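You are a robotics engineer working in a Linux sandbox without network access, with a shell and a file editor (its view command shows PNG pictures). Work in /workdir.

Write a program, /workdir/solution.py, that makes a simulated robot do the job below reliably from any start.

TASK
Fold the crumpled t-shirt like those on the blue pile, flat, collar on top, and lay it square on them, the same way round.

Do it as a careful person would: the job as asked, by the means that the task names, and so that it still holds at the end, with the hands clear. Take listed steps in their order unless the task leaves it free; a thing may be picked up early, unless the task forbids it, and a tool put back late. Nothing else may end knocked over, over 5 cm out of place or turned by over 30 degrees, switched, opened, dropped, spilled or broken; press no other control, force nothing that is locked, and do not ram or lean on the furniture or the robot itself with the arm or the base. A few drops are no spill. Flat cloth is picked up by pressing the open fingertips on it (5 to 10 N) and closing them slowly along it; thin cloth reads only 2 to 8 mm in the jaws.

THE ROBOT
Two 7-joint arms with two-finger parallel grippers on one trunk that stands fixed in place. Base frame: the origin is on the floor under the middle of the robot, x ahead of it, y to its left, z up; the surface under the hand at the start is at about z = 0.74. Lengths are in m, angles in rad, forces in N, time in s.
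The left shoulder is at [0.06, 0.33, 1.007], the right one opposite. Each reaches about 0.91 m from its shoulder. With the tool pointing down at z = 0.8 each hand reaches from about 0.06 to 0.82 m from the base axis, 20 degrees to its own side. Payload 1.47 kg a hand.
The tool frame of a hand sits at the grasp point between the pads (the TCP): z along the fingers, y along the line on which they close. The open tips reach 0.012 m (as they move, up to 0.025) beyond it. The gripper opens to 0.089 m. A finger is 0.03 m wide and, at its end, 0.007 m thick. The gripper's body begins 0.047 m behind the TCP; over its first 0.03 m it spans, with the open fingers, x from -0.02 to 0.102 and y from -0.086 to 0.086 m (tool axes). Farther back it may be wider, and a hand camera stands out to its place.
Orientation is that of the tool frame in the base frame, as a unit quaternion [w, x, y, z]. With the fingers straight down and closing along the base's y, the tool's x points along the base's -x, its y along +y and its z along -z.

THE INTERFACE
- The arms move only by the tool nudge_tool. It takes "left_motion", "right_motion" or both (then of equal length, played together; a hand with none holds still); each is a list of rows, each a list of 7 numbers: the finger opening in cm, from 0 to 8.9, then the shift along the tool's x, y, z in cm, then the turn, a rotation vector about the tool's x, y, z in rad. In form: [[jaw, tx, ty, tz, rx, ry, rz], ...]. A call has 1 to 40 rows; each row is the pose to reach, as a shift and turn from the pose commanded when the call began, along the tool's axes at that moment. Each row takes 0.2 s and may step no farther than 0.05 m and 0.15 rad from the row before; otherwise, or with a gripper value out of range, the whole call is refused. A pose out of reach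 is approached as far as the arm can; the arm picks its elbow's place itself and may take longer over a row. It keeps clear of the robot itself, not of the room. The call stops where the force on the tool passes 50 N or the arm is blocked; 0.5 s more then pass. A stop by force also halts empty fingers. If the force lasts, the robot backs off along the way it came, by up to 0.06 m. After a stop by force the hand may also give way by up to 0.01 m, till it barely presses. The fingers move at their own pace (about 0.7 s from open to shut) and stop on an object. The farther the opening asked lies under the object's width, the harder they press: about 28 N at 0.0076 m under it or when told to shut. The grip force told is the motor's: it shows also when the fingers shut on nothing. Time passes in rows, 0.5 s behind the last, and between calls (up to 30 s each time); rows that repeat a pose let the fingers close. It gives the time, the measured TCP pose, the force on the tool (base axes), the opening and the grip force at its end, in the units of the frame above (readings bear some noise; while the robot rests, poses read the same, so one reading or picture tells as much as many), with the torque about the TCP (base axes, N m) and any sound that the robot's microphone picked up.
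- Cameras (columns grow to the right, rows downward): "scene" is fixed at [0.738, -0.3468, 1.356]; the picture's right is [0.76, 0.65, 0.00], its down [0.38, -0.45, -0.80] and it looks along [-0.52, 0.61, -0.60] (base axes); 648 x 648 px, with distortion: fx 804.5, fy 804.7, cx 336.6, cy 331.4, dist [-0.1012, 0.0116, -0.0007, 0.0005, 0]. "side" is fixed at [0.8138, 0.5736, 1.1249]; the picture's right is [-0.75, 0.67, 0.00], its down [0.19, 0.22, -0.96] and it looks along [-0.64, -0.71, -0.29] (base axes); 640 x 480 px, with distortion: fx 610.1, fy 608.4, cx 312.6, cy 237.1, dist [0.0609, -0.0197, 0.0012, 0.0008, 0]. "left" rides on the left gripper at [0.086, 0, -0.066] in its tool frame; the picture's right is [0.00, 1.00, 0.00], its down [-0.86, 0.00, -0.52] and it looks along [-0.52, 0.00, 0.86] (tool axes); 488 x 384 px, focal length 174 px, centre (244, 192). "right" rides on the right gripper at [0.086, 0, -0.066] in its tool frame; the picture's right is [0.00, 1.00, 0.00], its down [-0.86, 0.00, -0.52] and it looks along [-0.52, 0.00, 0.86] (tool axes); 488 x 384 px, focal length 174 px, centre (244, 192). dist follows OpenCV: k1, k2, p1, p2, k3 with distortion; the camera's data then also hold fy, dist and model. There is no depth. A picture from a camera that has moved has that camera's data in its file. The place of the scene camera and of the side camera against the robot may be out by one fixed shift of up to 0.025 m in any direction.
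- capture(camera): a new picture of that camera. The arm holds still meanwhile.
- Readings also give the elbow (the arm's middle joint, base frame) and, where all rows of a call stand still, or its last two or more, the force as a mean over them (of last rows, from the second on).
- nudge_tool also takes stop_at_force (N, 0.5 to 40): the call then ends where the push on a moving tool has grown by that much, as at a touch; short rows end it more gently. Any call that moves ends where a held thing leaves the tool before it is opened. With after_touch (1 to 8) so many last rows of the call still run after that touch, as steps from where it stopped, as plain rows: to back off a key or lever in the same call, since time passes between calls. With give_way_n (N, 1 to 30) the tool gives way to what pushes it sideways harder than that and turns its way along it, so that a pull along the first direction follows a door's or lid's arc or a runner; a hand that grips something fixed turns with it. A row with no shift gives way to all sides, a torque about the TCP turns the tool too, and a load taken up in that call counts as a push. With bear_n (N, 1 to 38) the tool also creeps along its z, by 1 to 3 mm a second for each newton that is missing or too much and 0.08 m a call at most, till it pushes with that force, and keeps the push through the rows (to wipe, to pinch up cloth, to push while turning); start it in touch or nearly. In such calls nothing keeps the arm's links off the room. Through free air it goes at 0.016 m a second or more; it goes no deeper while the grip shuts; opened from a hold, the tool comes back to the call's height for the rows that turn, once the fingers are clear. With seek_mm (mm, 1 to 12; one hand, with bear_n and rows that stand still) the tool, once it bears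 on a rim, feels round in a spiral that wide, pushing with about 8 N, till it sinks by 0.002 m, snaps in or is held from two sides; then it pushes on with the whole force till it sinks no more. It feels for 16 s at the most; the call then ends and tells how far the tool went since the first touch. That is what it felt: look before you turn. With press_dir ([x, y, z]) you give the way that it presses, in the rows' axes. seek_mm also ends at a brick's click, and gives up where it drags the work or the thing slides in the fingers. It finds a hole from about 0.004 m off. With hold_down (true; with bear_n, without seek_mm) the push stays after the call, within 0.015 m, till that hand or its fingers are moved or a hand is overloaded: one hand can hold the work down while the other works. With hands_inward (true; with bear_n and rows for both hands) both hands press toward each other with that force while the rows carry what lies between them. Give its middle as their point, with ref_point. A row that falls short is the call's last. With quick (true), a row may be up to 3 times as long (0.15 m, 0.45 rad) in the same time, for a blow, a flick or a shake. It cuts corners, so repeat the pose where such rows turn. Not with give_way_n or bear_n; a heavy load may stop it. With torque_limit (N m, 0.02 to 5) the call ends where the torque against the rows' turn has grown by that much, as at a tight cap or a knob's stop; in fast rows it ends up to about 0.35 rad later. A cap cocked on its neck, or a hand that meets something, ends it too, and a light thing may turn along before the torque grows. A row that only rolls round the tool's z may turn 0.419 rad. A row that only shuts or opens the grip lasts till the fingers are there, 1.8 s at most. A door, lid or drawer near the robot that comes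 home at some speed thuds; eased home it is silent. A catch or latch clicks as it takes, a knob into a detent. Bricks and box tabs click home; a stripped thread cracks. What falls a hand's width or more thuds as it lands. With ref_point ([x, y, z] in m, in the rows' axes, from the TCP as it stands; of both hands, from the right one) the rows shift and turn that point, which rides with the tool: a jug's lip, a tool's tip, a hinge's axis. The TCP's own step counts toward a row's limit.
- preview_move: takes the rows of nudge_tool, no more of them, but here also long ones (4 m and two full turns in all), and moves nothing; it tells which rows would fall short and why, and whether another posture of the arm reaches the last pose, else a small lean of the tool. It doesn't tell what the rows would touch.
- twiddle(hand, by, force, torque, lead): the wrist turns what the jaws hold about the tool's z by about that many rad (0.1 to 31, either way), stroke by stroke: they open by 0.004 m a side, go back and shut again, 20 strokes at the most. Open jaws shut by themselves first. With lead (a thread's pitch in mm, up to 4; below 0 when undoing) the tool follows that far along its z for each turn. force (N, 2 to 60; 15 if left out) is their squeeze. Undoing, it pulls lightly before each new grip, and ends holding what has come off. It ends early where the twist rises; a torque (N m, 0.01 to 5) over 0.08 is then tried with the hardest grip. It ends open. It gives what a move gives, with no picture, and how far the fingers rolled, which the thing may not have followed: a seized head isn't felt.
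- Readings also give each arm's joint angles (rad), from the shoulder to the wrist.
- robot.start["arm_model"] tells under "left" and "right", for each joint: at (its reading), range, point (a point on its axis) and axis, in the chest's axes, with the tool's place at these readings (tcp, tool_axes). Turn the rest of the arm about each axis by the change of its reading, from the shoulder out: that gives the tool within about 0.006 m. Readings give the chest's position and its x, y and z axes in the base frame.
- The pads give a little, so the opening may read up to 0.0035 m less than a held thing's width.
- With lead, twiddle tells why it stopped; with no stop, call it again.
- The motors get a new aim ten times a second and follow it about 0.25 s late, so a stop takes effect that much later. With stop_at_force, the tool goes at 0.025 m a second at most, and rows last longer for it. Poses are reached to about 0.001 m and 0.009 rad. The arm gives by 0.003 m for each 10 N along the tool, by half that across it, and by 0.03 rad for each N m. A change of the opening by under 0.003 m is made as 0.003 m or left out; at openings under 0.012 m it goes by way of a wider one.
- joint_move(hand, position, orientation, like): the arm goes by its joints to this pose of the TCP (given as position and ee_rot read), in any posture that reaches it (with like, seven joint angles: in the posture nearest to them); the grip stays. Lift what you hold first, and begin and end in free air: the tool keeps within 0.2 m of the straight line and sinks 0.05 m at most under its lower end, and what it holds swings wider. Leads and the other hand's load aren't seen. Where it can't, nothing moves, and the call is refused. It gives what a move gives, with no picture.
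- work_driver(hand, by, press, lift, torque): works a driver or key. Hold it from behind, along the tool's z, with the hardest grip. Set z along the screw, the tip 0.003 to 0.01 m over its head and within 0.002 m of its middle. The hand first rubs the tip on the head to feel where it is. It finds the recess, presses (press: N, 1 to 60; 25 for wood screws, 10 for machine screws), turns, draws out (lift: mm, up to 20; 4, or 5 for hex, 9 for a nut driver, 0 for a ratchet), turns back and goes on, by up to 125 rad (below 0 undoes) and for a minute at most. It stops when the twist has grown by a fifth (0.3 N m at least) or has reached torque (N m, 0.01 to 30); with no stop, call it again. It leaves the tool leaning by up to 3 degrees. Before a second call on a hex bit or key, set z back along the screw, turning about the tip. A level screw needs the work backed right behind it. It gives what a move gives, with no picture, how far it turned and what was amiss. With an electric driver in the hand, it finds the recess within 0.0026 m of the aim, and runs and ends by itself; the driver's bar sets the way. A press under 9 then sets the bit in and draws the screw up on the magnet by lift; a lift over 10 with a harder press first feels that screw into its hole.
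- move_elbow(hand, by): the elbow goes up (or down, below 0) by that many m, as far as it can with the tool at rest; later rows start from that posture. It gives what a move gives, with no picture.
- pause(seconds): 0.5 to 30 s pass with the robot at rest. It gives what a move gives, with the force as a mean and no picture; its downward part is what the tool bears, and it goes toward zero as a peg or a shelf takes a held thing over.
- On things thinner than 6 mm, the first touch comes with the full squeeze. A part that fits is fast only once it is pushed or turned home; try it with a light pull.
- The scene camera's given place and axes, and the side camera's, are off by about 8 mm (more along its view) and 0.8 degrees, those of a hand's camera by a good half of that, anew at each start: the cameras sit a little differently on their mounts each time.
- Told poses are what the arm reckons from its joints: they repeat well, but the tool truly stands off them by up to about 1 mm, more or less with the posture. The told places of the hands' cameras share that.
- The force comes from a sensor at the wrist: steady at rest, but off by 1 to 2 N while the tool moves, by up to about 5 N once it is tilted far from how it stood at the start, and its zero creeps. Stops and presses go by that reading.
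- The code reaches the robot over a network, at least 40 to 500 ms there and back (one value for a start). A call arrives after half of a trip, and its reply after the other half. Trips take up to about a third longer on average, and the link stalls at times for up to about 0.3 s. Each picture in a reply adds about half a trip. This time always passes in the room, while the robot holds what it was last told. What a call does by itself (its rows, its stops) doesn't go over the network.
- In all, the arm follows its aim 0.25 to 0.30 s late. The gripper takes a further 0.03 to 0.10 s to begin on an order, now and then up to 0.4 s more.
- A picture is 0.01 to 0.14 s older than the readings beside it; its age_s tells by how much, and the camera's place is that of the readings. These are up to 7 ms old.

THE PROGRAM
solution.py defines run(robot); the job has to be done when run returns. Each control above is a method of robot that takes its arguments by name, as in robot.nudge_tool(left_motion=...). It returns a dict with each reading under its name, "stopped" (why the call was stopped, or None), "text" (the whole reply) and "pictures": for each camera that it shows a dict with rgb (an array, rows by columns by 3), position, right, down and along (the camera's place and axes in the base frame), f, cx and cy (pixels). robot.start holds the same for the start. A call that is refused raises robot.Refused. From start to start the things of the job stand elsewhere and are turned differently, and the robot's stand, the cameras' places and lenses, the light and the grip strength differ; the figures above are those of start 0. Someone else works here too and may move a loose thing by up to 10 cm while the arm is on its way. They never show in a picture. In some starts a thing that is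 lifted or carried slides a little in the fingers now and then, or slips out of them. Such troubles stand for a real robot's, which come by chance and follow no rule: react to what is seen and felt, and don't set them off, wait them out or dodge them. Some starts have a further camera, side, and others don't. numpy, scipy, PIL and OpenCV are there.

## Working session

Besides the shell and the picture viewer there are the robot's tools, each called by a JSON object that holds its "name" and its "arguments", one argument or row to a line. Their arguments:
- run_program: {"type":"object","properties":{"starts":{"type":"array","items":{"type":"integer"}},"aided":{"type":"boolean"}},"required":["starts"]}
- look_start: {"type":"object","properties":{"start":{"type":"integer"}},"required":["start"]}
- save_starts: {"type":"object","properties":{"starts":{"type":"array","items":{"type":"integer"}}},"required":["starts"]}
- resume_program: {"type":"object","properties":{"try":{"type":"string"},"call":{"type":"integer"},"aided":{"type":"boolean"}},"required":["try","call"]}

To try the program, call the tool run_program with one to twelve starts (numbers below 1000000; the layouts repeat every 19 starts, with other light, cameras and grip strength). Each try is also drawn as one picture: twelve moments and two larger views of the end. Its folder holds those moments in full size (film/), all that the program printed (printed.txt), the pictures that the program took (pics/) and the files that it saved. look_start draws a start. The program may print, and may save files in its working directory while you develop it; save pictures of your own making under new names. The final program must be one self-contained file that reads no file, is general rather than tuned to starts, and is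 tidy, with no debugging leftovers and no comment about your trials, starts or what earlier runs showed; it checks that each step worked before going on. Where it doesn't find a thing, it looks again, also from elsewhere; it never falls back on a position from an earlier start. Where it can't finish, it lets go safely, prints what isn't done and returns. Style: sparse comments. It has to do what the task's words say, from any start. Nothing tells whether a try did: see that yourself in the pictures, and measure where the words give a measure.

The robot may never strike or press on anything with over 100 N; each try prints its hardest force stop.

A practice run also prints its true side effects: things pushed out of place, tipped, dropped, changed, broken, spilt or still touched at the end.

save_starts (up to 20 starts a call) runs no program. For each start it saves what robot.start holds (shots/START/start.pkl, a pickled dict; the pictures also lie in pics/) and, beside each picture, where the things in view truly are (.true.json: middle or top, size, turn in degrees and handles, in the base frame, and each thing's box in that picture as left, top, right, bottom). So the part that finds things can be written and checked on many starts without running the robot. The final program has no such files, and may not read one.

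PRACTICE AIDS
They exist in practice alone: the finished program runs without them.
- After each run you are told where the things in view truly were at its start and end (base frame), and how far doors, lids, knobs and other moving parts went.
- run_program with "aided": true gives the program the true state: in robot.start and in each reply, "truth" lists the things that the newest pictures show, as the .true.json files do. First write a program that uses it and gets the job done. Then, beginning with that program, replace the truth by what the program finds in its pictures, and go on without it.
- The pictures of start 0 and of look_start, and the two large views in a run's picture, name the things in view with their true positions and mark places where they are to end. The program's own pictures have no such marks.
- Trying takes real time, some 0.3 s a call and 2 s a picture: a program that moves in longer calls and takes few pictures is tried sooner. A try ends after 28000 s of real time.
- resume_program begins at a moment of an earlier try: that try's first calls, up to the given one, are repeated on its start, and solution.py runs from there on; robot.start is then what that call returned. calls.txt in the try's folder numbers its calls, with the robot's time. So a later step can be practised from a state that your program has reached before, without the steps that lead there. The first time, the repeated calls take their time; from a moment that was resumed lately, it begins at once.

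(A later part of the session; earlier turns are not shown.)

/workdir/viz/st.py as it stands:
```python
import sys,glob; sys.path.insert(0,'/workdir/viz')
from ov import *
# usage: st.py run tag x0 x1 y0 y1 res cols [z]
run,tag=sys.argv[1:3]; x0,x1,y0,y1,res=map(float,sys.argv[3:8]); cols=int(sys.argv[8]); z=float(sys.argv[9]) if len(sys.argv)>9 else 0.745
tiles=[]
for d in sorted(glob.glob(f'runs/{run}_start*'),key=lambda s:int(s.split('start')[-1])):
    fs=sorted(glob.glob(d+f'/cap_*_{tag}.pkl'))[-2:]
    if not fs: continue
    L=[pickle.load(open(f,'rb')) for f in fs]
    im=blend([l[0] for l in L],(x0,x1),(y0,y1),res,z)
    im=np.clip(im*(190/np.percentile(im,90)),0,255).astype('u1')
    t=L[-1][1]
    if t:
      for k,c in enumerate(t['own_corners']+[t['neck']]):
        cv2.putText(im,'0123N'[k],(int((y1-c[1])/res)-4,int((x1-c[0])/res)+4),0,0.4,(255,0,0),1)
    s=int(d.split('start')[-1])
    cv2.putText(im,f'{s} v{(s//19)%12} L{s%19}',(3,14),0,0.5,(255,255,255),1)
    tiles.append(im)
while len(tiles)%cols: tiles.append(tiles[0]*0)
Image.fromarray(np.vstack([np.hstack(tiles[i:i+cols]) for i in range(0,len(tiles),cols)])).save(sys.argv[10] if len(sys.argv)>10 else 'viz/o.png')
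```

View /workdir/viz/a.png

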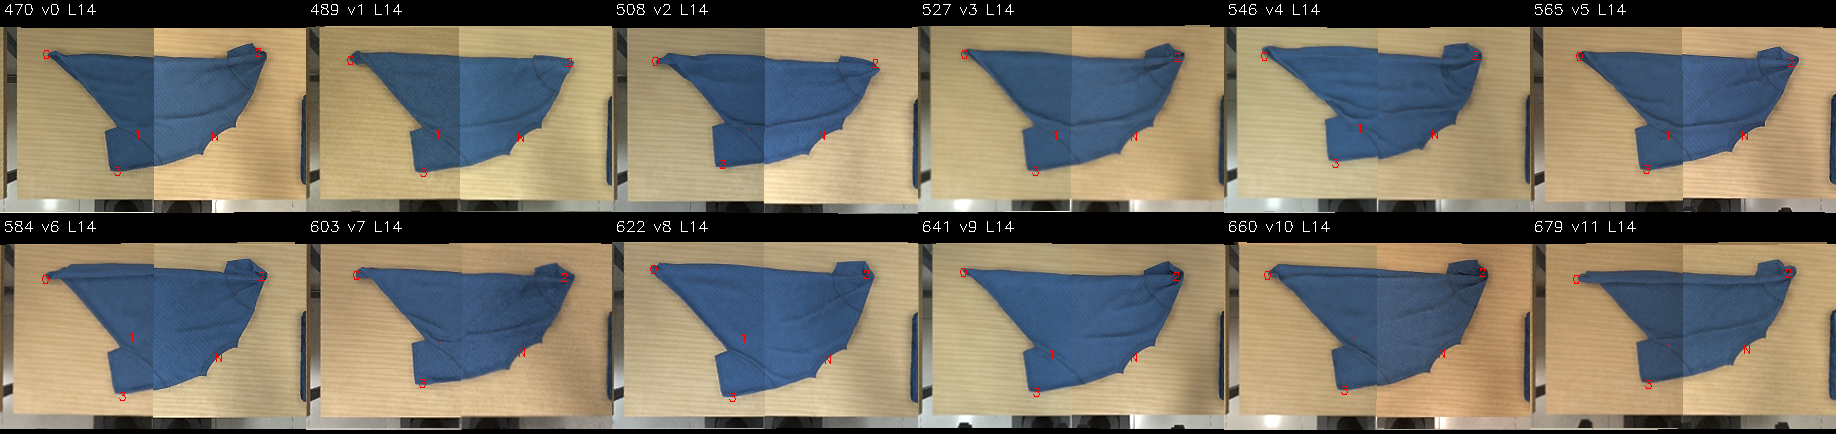

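View /workdir/viz/b.png

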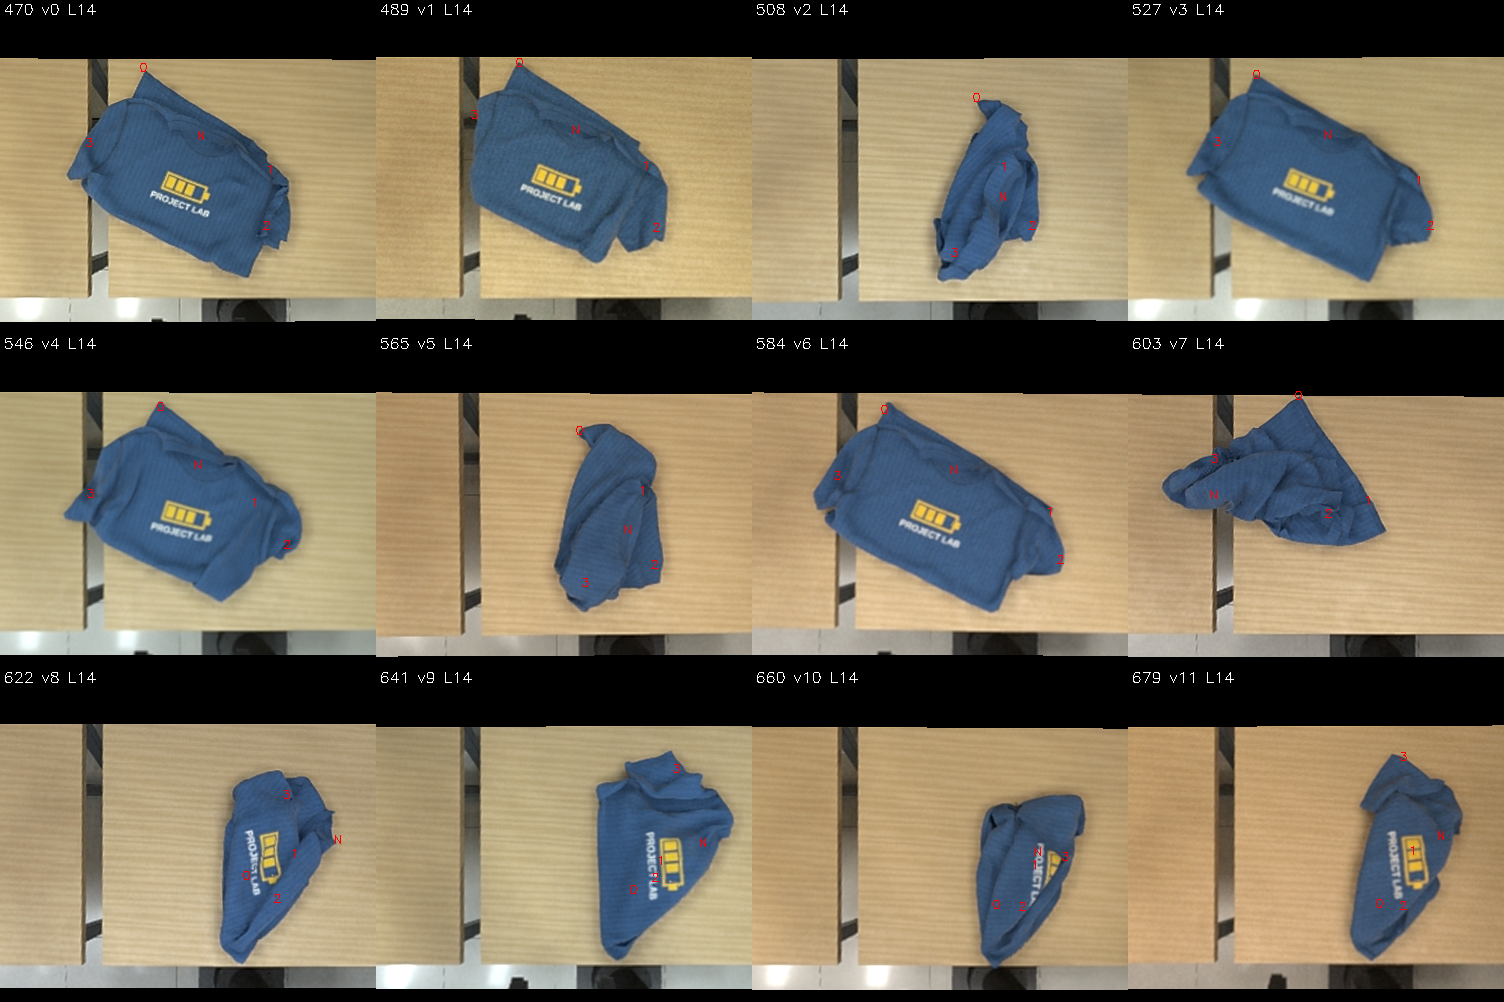

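```bash
cd /workdir; python3 viz/st.py 010 flat 0.2 1.0 -0.55 0.55 0.003 4 0.745 viz/a.png; python3 viz/st.py 010 end 0.25 0.9 -0.5 0.2 0.0025 6 0.785 viz/b.png; sed -n '/capture right flat/,/capture left half/p' runs/010_start641/log.txt | cut -c1-190; python3 - <<'E'
import cv2,numpy as np
a,b=cv2.imread('viz/a.png'),cv2.imread('viz/b.png')
w=max(a.shape[1],b.shape[1]); cv2.imwrite('viz/o.png',np.vstack([np.pad(i,((0,0),(0,w-i.shape[1]),(0,0))) for i in (a,b)]))
E
```

```text
#31 capture right flat
     truth [[0.788, 0.329, 0.757], [0.363, 0.247, 0.742], [0.329, -0.258, 0.747], [0.647, -0.202, 0.748]] [0.657, -0.366, 0.742] 0.83 0.77
fit 1.0 [0.027, 0.018, 0.021, 0.03]
#32 t=83.4 real=1507 nudge7 {'quick': True} 
     left [0.832, 0.015, 0.84] err=0.002 F [0.5, -0.3, -2.1] jaw 0.04 0.0 [0.2, 1.1, 0.3, 1.0, -0.5, 0.4, 0.3]
     right [0.415, -0.057, 0.842] err=0.001 F [0.4, 0.2, -0.3] jaw 0.04 0.1 [1.4, 0.2, -0.8, 2.3, 0.2, 0.7, 0.4]
     truth [[0.788, 0.329, 0.757], [0.363, 0.247, 0.742], [0.329, -0.258, 0.747], [0.647, -0.202, 0.748]] [0.657, -0.366, 0.742] 0.83 0.77
#33 t=85.7 real=1528 nudge3 {} 
     left [0.83, 0.015, 0.775] err=0.004 F [-0.3, 0.4, -0.6] jaw 0.04 0.2 [0.2, 1.3, 0.2, 1.0, -0.5, 0.3, 0.3]
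     right [0.416, -0.058, 0.772] err=0.001 F [0.3, -0.2, -0.4] jaw 0.04 0.1 [1.4, 0.4, -0.7, 2.3, 0.4, 0.6, 0.2]
     truth [[0.788, 0.329, 0.756], [0.363, 0.247, 0.742], [0.329, -0.258, 0.747], [0.647, -0.202, 0.748]] [0.657, -0.366, 0.742] 0.83 0.77
#34 t=93.4 real=1696 nudge6 {'bear_n': 6} 
     left [0.838, 0.011, 0.77] err=0.010 F [-2.1, 0.8, 5.1] jaw 0.0 22.7 [0.3, 1.3, 0.3, 0.9, -0.5, 0.3, 0.3]
     right [0.418, -0.056, 0.767] err=0.005 F [-0.7, 0.2, 6.9] jaw 0.004 9.2 [1.3, 0.4, -0.7, 2.3, 0.4, 0.6, 0.2]
     truth [[0.788, 0.329, 0.756], [0.359, 0.235, 0.742], [0.328, -0.253, 0.748], [0.646, -0.201, 0.748]] [0.655, -0.364, 0.742] 0.82 0.77
#35 t=98.8 real=1821 nudge19 {} 
     left [0.882, 0.396, 1.178] err=0.003 F [-0.4, 0.6, 0.1] jaw 0.0 22.9 [-0.1, 0.6, -0.0, 1.1, -0.0, 0.3, 1.1]
     right [0.695, 0.014, 1.176] err=0.005 F [-0.2, -0.2, -2.2] jaw 0.004 9.3 [1.0, 0.6, -0.9, 1.1, 0.6, 1.0, -0.9]
     truth [[0.527, 0.088, 0.754], [0.669, 0.008, 0.862], [0.717, 0.031, 0.937], [0.749, 0.02, 0.741]] [0.669, -0.048, 0.776] 0.14 1.173
#36 t=101.4 real=1859 nudge3 {'stop_at_force': 1.5} 
     left [0.888, 0.418, 1.178] err=0.002 F [-0.4, 0.1, 0.1] jaw 0.0 22.9 [-0.1, 0.7, 0.0, 1.1, -0.0, 0.1, 1.0]
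     right [0.686, -0.002, 1.178] err=0.002 F [-0.2, -0.3, -2.0] jaw 0.004 8.6 [1.0, 0.5, -0.9, 1.1, 0.5, 1.1, -0.9]
     truth [[0.528, 0.088, 0.754], [0.664, -0.006, 0.863], [0.709, 0.019, 0.939], [0.749, 0.02, 0.741]] [0.665, -0.062, 0.777] 0.14 1.175
taut 0.213 0.233
#37 capture right hang2
     truth [[0.528, 0.088, 0.754], [0.661, -0.006, 0.863], [0.707, 0.018, 0.939], [0.749, 0.02, 0.741]] [0.665, -0.061, 0.777] 0.14 1.175
#38 t=106.7 real=1950 nudge15 {} 
     left [0.513, 0.598, 0.78] err=0.004 F [-0.1, 0.2, -0.3] jaw 0.0 22.1 [-0.7, 0.4, 0.2, 2.1, 0.4, 0.5, 0.1]
     right [0.31, 0.181, 0.78] err=0.002 F [0.1, -0.4, -0.4] jaw 0.004 9.4 [1.9, 0.8, -0.8, 1.8, 0.4, 0.8, -0.1]
     truth [[0.469, 0.134, 0.751], [0.537, 0.065, 0.761], [0.497, 0.08, 0.786], [0.759, 0.029, 0.741]] [0.581, -0.034, 0.743] 0.3 0.797
#39 t=109.0 real=1983 nudge1 {} 
     left [0.51, 0.6, 0.78] err=0.003 F [0.0, 0.0, -0.1] jaw 0.03 0.1 [-0.8, 0.4, 0.2, 2.1, 0.4, 0.5, 0.1]
     right [0.309, 0.181, 0.78] err=0.001 F [-0.4, 0.1, -0.6] jaw 0.03 0.1 [1.9, 0.8, -0.8, 1.8, 0.4, 0.8, -0.1]
     truth [[0.469, 0.133, 0.751], [0.538, 0.065, 0.761], [0.498, 0.079, 0.786], [0.759, 0.029, 0.741]] [0.581, -0.034, 0.742] 0.3 0.798
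#40 t=110.6 real=1998 nudge3 {} 
     left [0.5, 0.606, 0.918] err=0.001 F [0.2, 0.3, -0.1] jaw 0.03 0.0 [-0.8, 0.1, 0.1, 2.1, 0.3, 0.8, 0.2]
     right [0.298, 0.186, 0.918] err=0.000 F [0.0, -0.2, -1.0] jaw 0.03 0.1 [2.0, 0.6, -1.0, 1.7, 0.2, 1.1, -0.1]
     truth [[0.469, 0.133, 0.751], [0.538, 0.065, 0.761], [0.498, 0.079, 0.786], [0.759, 0.029, 0.741]] [0.581, -0.034, 0.742] 0.3 0.798
#41 t=113.9 real=2001 nudge9 {'quick': True} 
     left [0.4, 0.3, 1.25] err=0.000 F [-0.1, 0.1, 0.1] jaw 0.03 0.1 [-0.5, -0.6, 0.3, 1.8, 0.2, 1.6, -0.1]
     right [0.502, -0.674, 1.053] err=0.003 F [0.3, -0.4, 0.0] jaw 0.03 0.0 [2.0, -0.3, -2.6, 1.4, -0.2, 1.4, 1.0]
     truth [[0.469, 0.133, 0.751], [0.538, 0.065, 0.761], [0.498, 0.079, 0.786], [0.759, 0.029, 0.741]] [0.581, -0.034, 0.742] 0.3 0.798
#42 capture left half
```

View /workdir/viz/o.png

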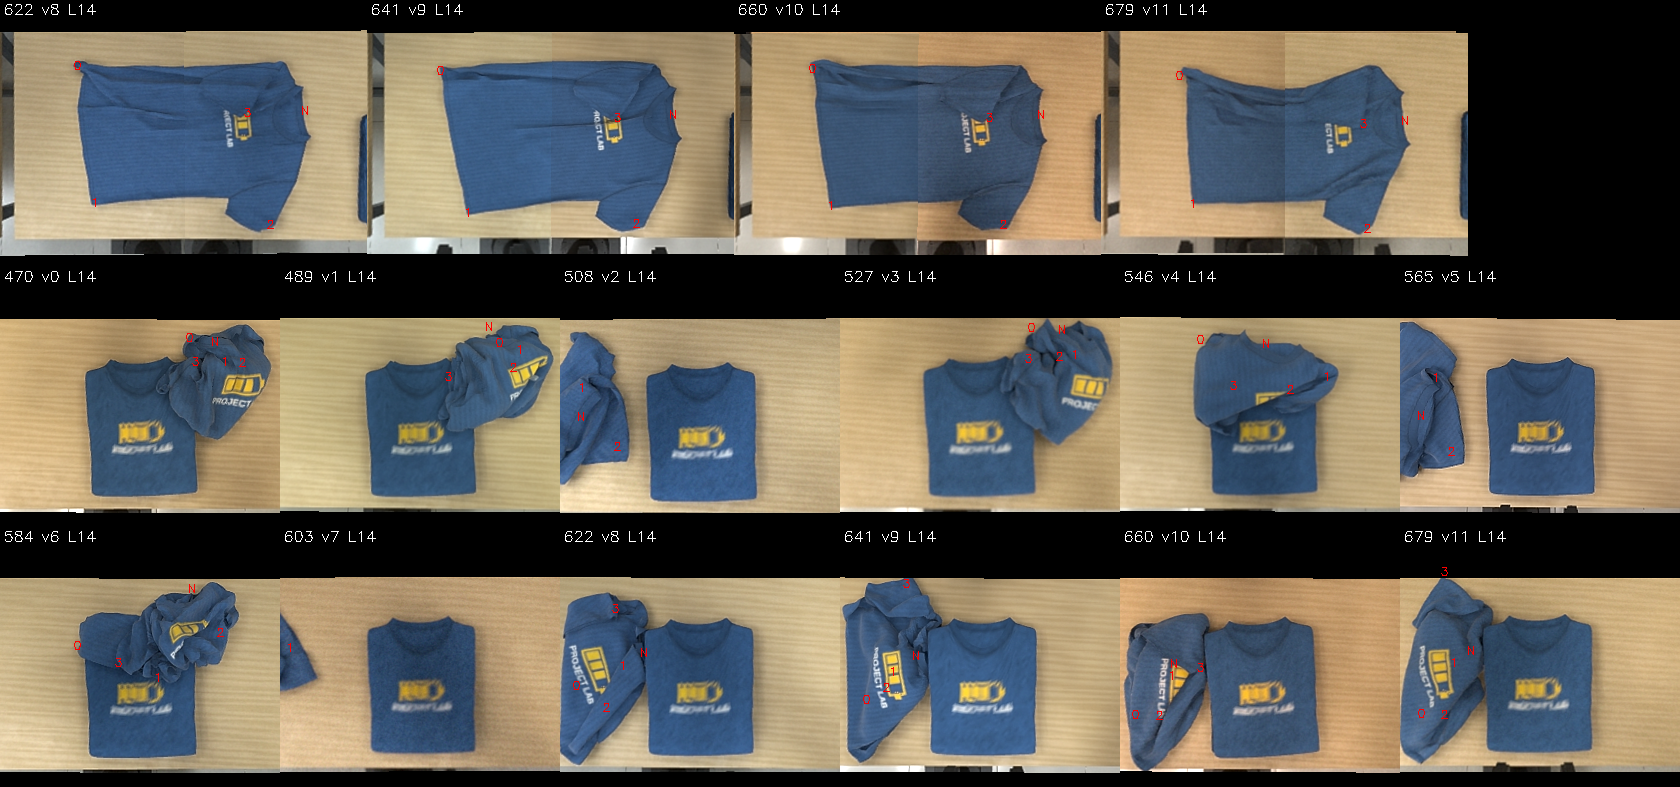

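```bash
cd /workdir; for s in 470 489 527 546 584; do echo == $s; sed -n '/^half/,/capture left ridge/p' runs/010_start$s/log.txt | grep -A3 'bear_n' | cut -c1-150;  grep -A1 'capture left ridge' runs/010_start$s/log.txt | tail -1; grep -B4 'capture left ridge' runs/010_start$s/log.txt | grep 'right \[' | cut -c1-100; done; python3 viz/st.py 010 half2 0.25 0.95 -0.1 0.65 0.0017 4 0.748 viz/b.png; python3 - <<'E'
import cv2,numpy as np
b=cv2.imread('viz/b.png'); h=b.shape[0]//3; w=b.shape[1]//4
T=lambda i:b[i//4*h:(i//4+1)*h,i%4*w:(i%4+1)*w]
import pickle,glob
ims=[]
for s in (470,527,546,584):
    p,t,st=pickle.load(open(glob.glob(f'runs/010_start{s}/cap_*hang2.pkl')[0],'rb')); ims.append(cv2.resize(p['rgb'][...,::-1],(w,int(w*384/488))))
cv2.imwrite('viz/o.png',np.vstack([np.hstack([T(i) for i in (0,3,4,6)]),np.hstack(ims)]))
E
```

```text
== 470
#42 t=96.9 real=1635 nudge6 {'bear_n': 6} 
     left [0.326, 0.282, 0.764] err=0.009 F [-1.9, 0.6, 6.7] jaw 0.0 23.1 [-0.2, -0.2, 0.4, 3.0, 0.2, 0.4, -0.4]
     right [0.568, 0.166, 0.772] err=0.002 F [0.2, 1.1, 6.6] jaw 0.006 20.0 [1.4, 1.3, -1.0, 1.0, 0.8, 1.1, 1.0]
     truth [[0.838, 0.406, 0.751], [0.597, 0.111, 0.746], [0.468, 0.118, 0.763], [0.66, 0.534, 0.678]] [0.68, 0.263, 0.751] 0.45 0.786
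     truth [[0.713, -0.237, 0.953], [0.646, -0.297, 1.204], [0.671, -0.339, 1.135], [0.662, -0.252, 0.847]] [0.665, -0.217, 1.183] 0.09 1.331
     right [0.613, -0.273, 1.336] err=0.033 F [-0.1, 0.2, -1.6] jaw 0.006 17.6 [1.3, 0.2, -1.5, 1.1,
== 489
#42 t=102.6 real=2019 nudge6 {'bear_n': 6} 
     left [0.339, 0.285, 0.764] err=0.008 F [-1.2, 0.3, 6.5] jaw 0.0 22.5 [-0.3, -0.1, 0.5, 2.9, 0.2, 0.4, -0.4]
     right [0.58, 0.171, 0.774] err=0.003 F [0.6, -0.5, 7.4] jaw 0.008 14.2 [1.4, 1.4, -1.2, 1.0, 0.8, 1.0, 1.1]
     truth [[0.85, 0.402, 0.742], [0.616, 0.119, 0.744], [0.47, 0.072, 0.741], [0.717, 0.521, 0.641]] [0.689, 0.259, 0.756] 0.42 0.793
     truth [[0.71, -0.351, 0.977], [0.663, -0.282, 1.27], [0.656, -0.34, 1.139], [0.634, -0.216, 0.853]] [0.702, -0.235, 1.2] 0.09 1.341
     right [0.61, -0.274, 1.336] err=0.030 F [0.5, 0.3, -1.6] jaw 0.007 11.6 [1.4, 0.2, -1.6, 1.2, 0
== 527
#42 t=97.3 real=1589 nudge6 {'bear_n': 10} STOP stopped in row 5 (left hand): the force on the tool passed its limit at 50 N (the readings are from af
     left [0.329, 0.285, 0.766] err=0.007 F [-1.7, 0.8, 4.8] jaw 0.02 0.1 [-0.2, -0.2, 0.4, 2.9, 0.2, 0.4, -0.4]
     right [0.572, 0.171, 0.773] err=0.006 F [0.5, 0.1, 2.5] jaw 0.02 0.6 [1.4, 1.3, -1.1, 1.1, 0.8, 1.0, 1.1]
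     truth [[0.82, 0.427, 0.742], [0.579, 0.073, 0.75], [0.479, 0.031, 0.741], [0.676, 0.527, 0.673]] [0.672, 0.252, 0.755] 0.45 0.792
     truth [[0.733, -0.231, 0.981], [0.688, -0.301, 1.24], [0.677, -0.325, 1.145], [0.67, -0.249, 0.875]] [0.686, -0.218, 1.215] 0.09 1.352
     right [0.614, -0.278, 1.34] err=0.028 F [1.0, 0.0, -0.7] jaw 0.008 16.3 [1.3, 0.2, -1.5, 1.1, 0
== 546
#42 t=102.9 real=1766 nudge6 {'bear_n': 8} 
     left [0.336, 0.289, 0.764] err=0.009 F [-2.8, -2.2, 8.5] jaw 0.0 20.8 [-0.3, -0.2, 0.5, 2.9, 0.2, 0.4, -0.5]
     right [0.587, 0.17, 0.772] err=0.004 F [-1.5, 1.1, 8.1] jaw 0.006 16.3 [1.1, 1.2, -0.8, 1.1, 0.9, 1.0, -0.8]
     truth [[0.827, 0.366, 0.742], [0.576, 0.142, 0.747], [0.507, 0.056, 0.742], [0.617, 0.532, 0.672]] [0.732, 0.256, 0.762] 0.41 0.786
     truth [[0.721, -0.348, 1.001], [0.633, -0.341, 1.315], [0.619, -0.423, 1.181], [0.616, -0.204, 0.877]] [0.727, -0.289, 1.204] 0.1 1.338
     right [0.618, -0.306, 1.336] err=0.016 F [-1.0, -0.9, -1.7] jaw 0.005 27.8 [-0.3, 0.0, 0.3, 1.2
== 584
#42 t=97.8 real=1577 nudge6 {'bear_n': 6} 
     left [0.326, 0.28, 0.764] err=0.009 F [-1.7, 0.4, 7.3] jaw 0.0 0.1 [-0.2, -0.2, 0.5, 2.9, 0.2, 0.4, -0.4]
     right [0.568, 0.165, 0.772] err=0.003 F [-0.1, -0.1, 6.1] jaw 0.004 25.8 [1.4, 1.4, -1.2, 1.0, 0.9, 1.1, 1.0]
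     truth [[0.818, 0.432, 0.748], [0.578, 0.044, 0.754], [0.468, 0.014, 0.745], [0.66, 0.542, 0.698]] [0.675, 0.261, 0.751] 0.47 0.784
     truth [[0.604, 0.007, 0.745], [0.524, -0.195, 0.781], [0.629, -0.271, 1.088], [0.553, -0.107, 0.849]] [0.679, -0.203, 1.118] 0.12 1.314
     right [0.606, -0.243, 1.338] err=0.066 F [-0.7, 1.3, 0.3] jaw 0.002 25.3 [1.5, 0.3, -1.7, 1.2, 
```

View /workdir/viz/o.png

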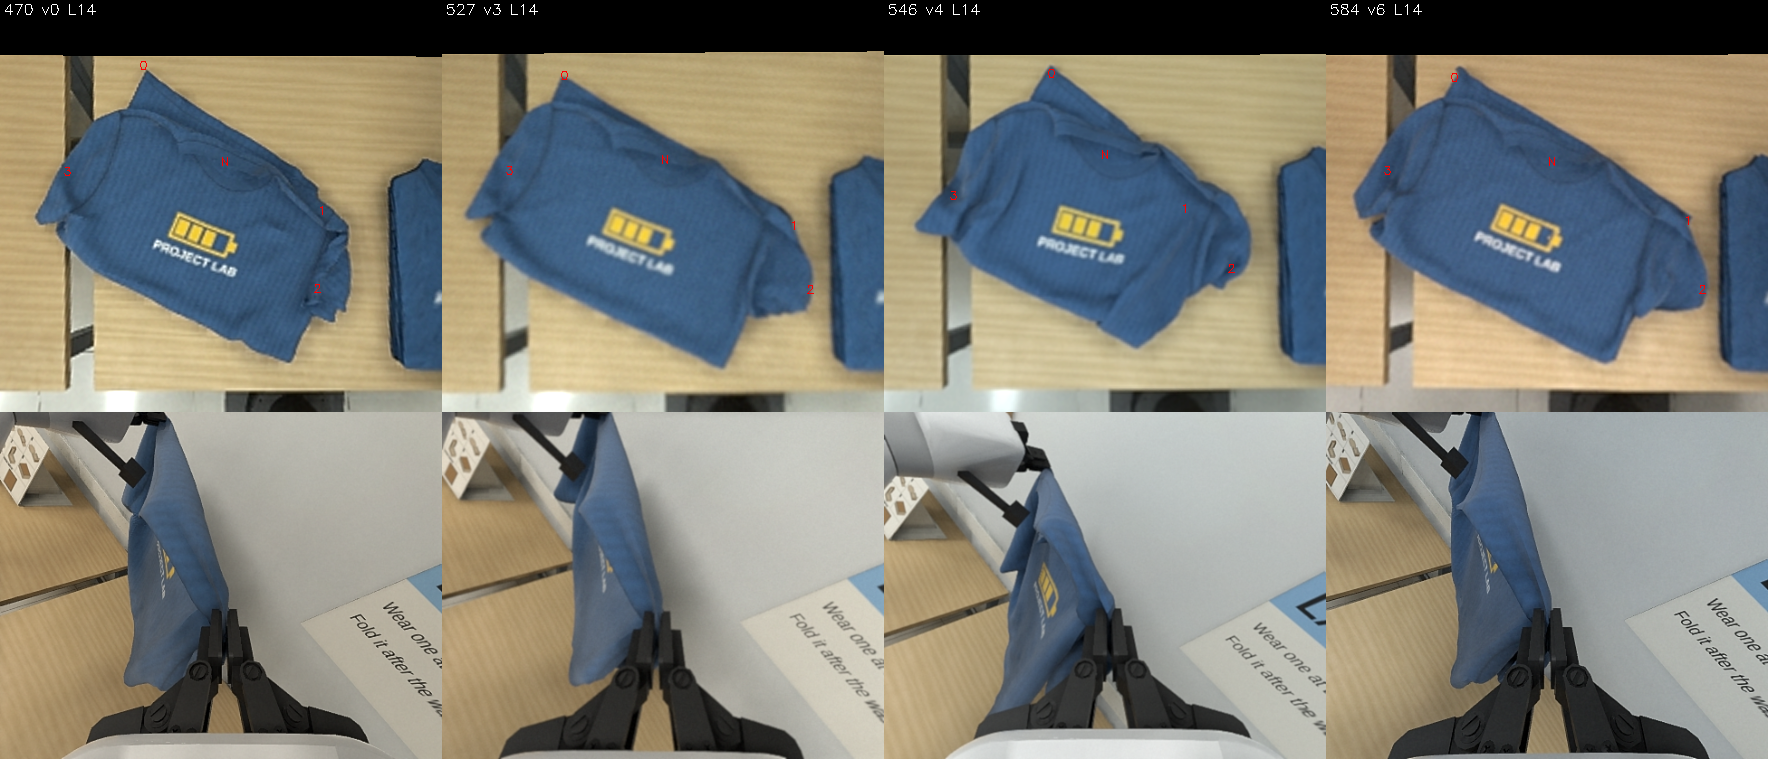

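```bash
cd /workdir; ls; ls src runs | head -120; wc -l src/*.py
```

```text
dry
pics
runs
shots
solution.py
src
start0
viz
runs:
002_start9
003_start0
005_start0
005_start19
005_start38
005_start57
007_start109
007_start128
007_start14
007_start147
007_start166
007_start185
007_start204
007_start223
007_start33
007_start52
007_start71
007_start90
008_start242
008_start261
008_start280
008_start299
008_start318
008_start337
008_start356
008_start375
008_start394
008_start413
008_start432
008_start451
009_start242
010_start470
010_start489
010_start508
010_start527
010_start546
010_start565
010_start584
010_start603
010_start622
010_start641
010_start660
010_start679

src:
base0.py
base1.py
exp2.py
exp3.py
exp4.py
lib2.py
lib3.py
  113 src/base0.py
  164 src/base1.py
  188 src/exp2.py
   13 src/exp3.py
   95 src/exp4.py
   84 src/lib2.py
   50 src/lib3.py
  707 total
```

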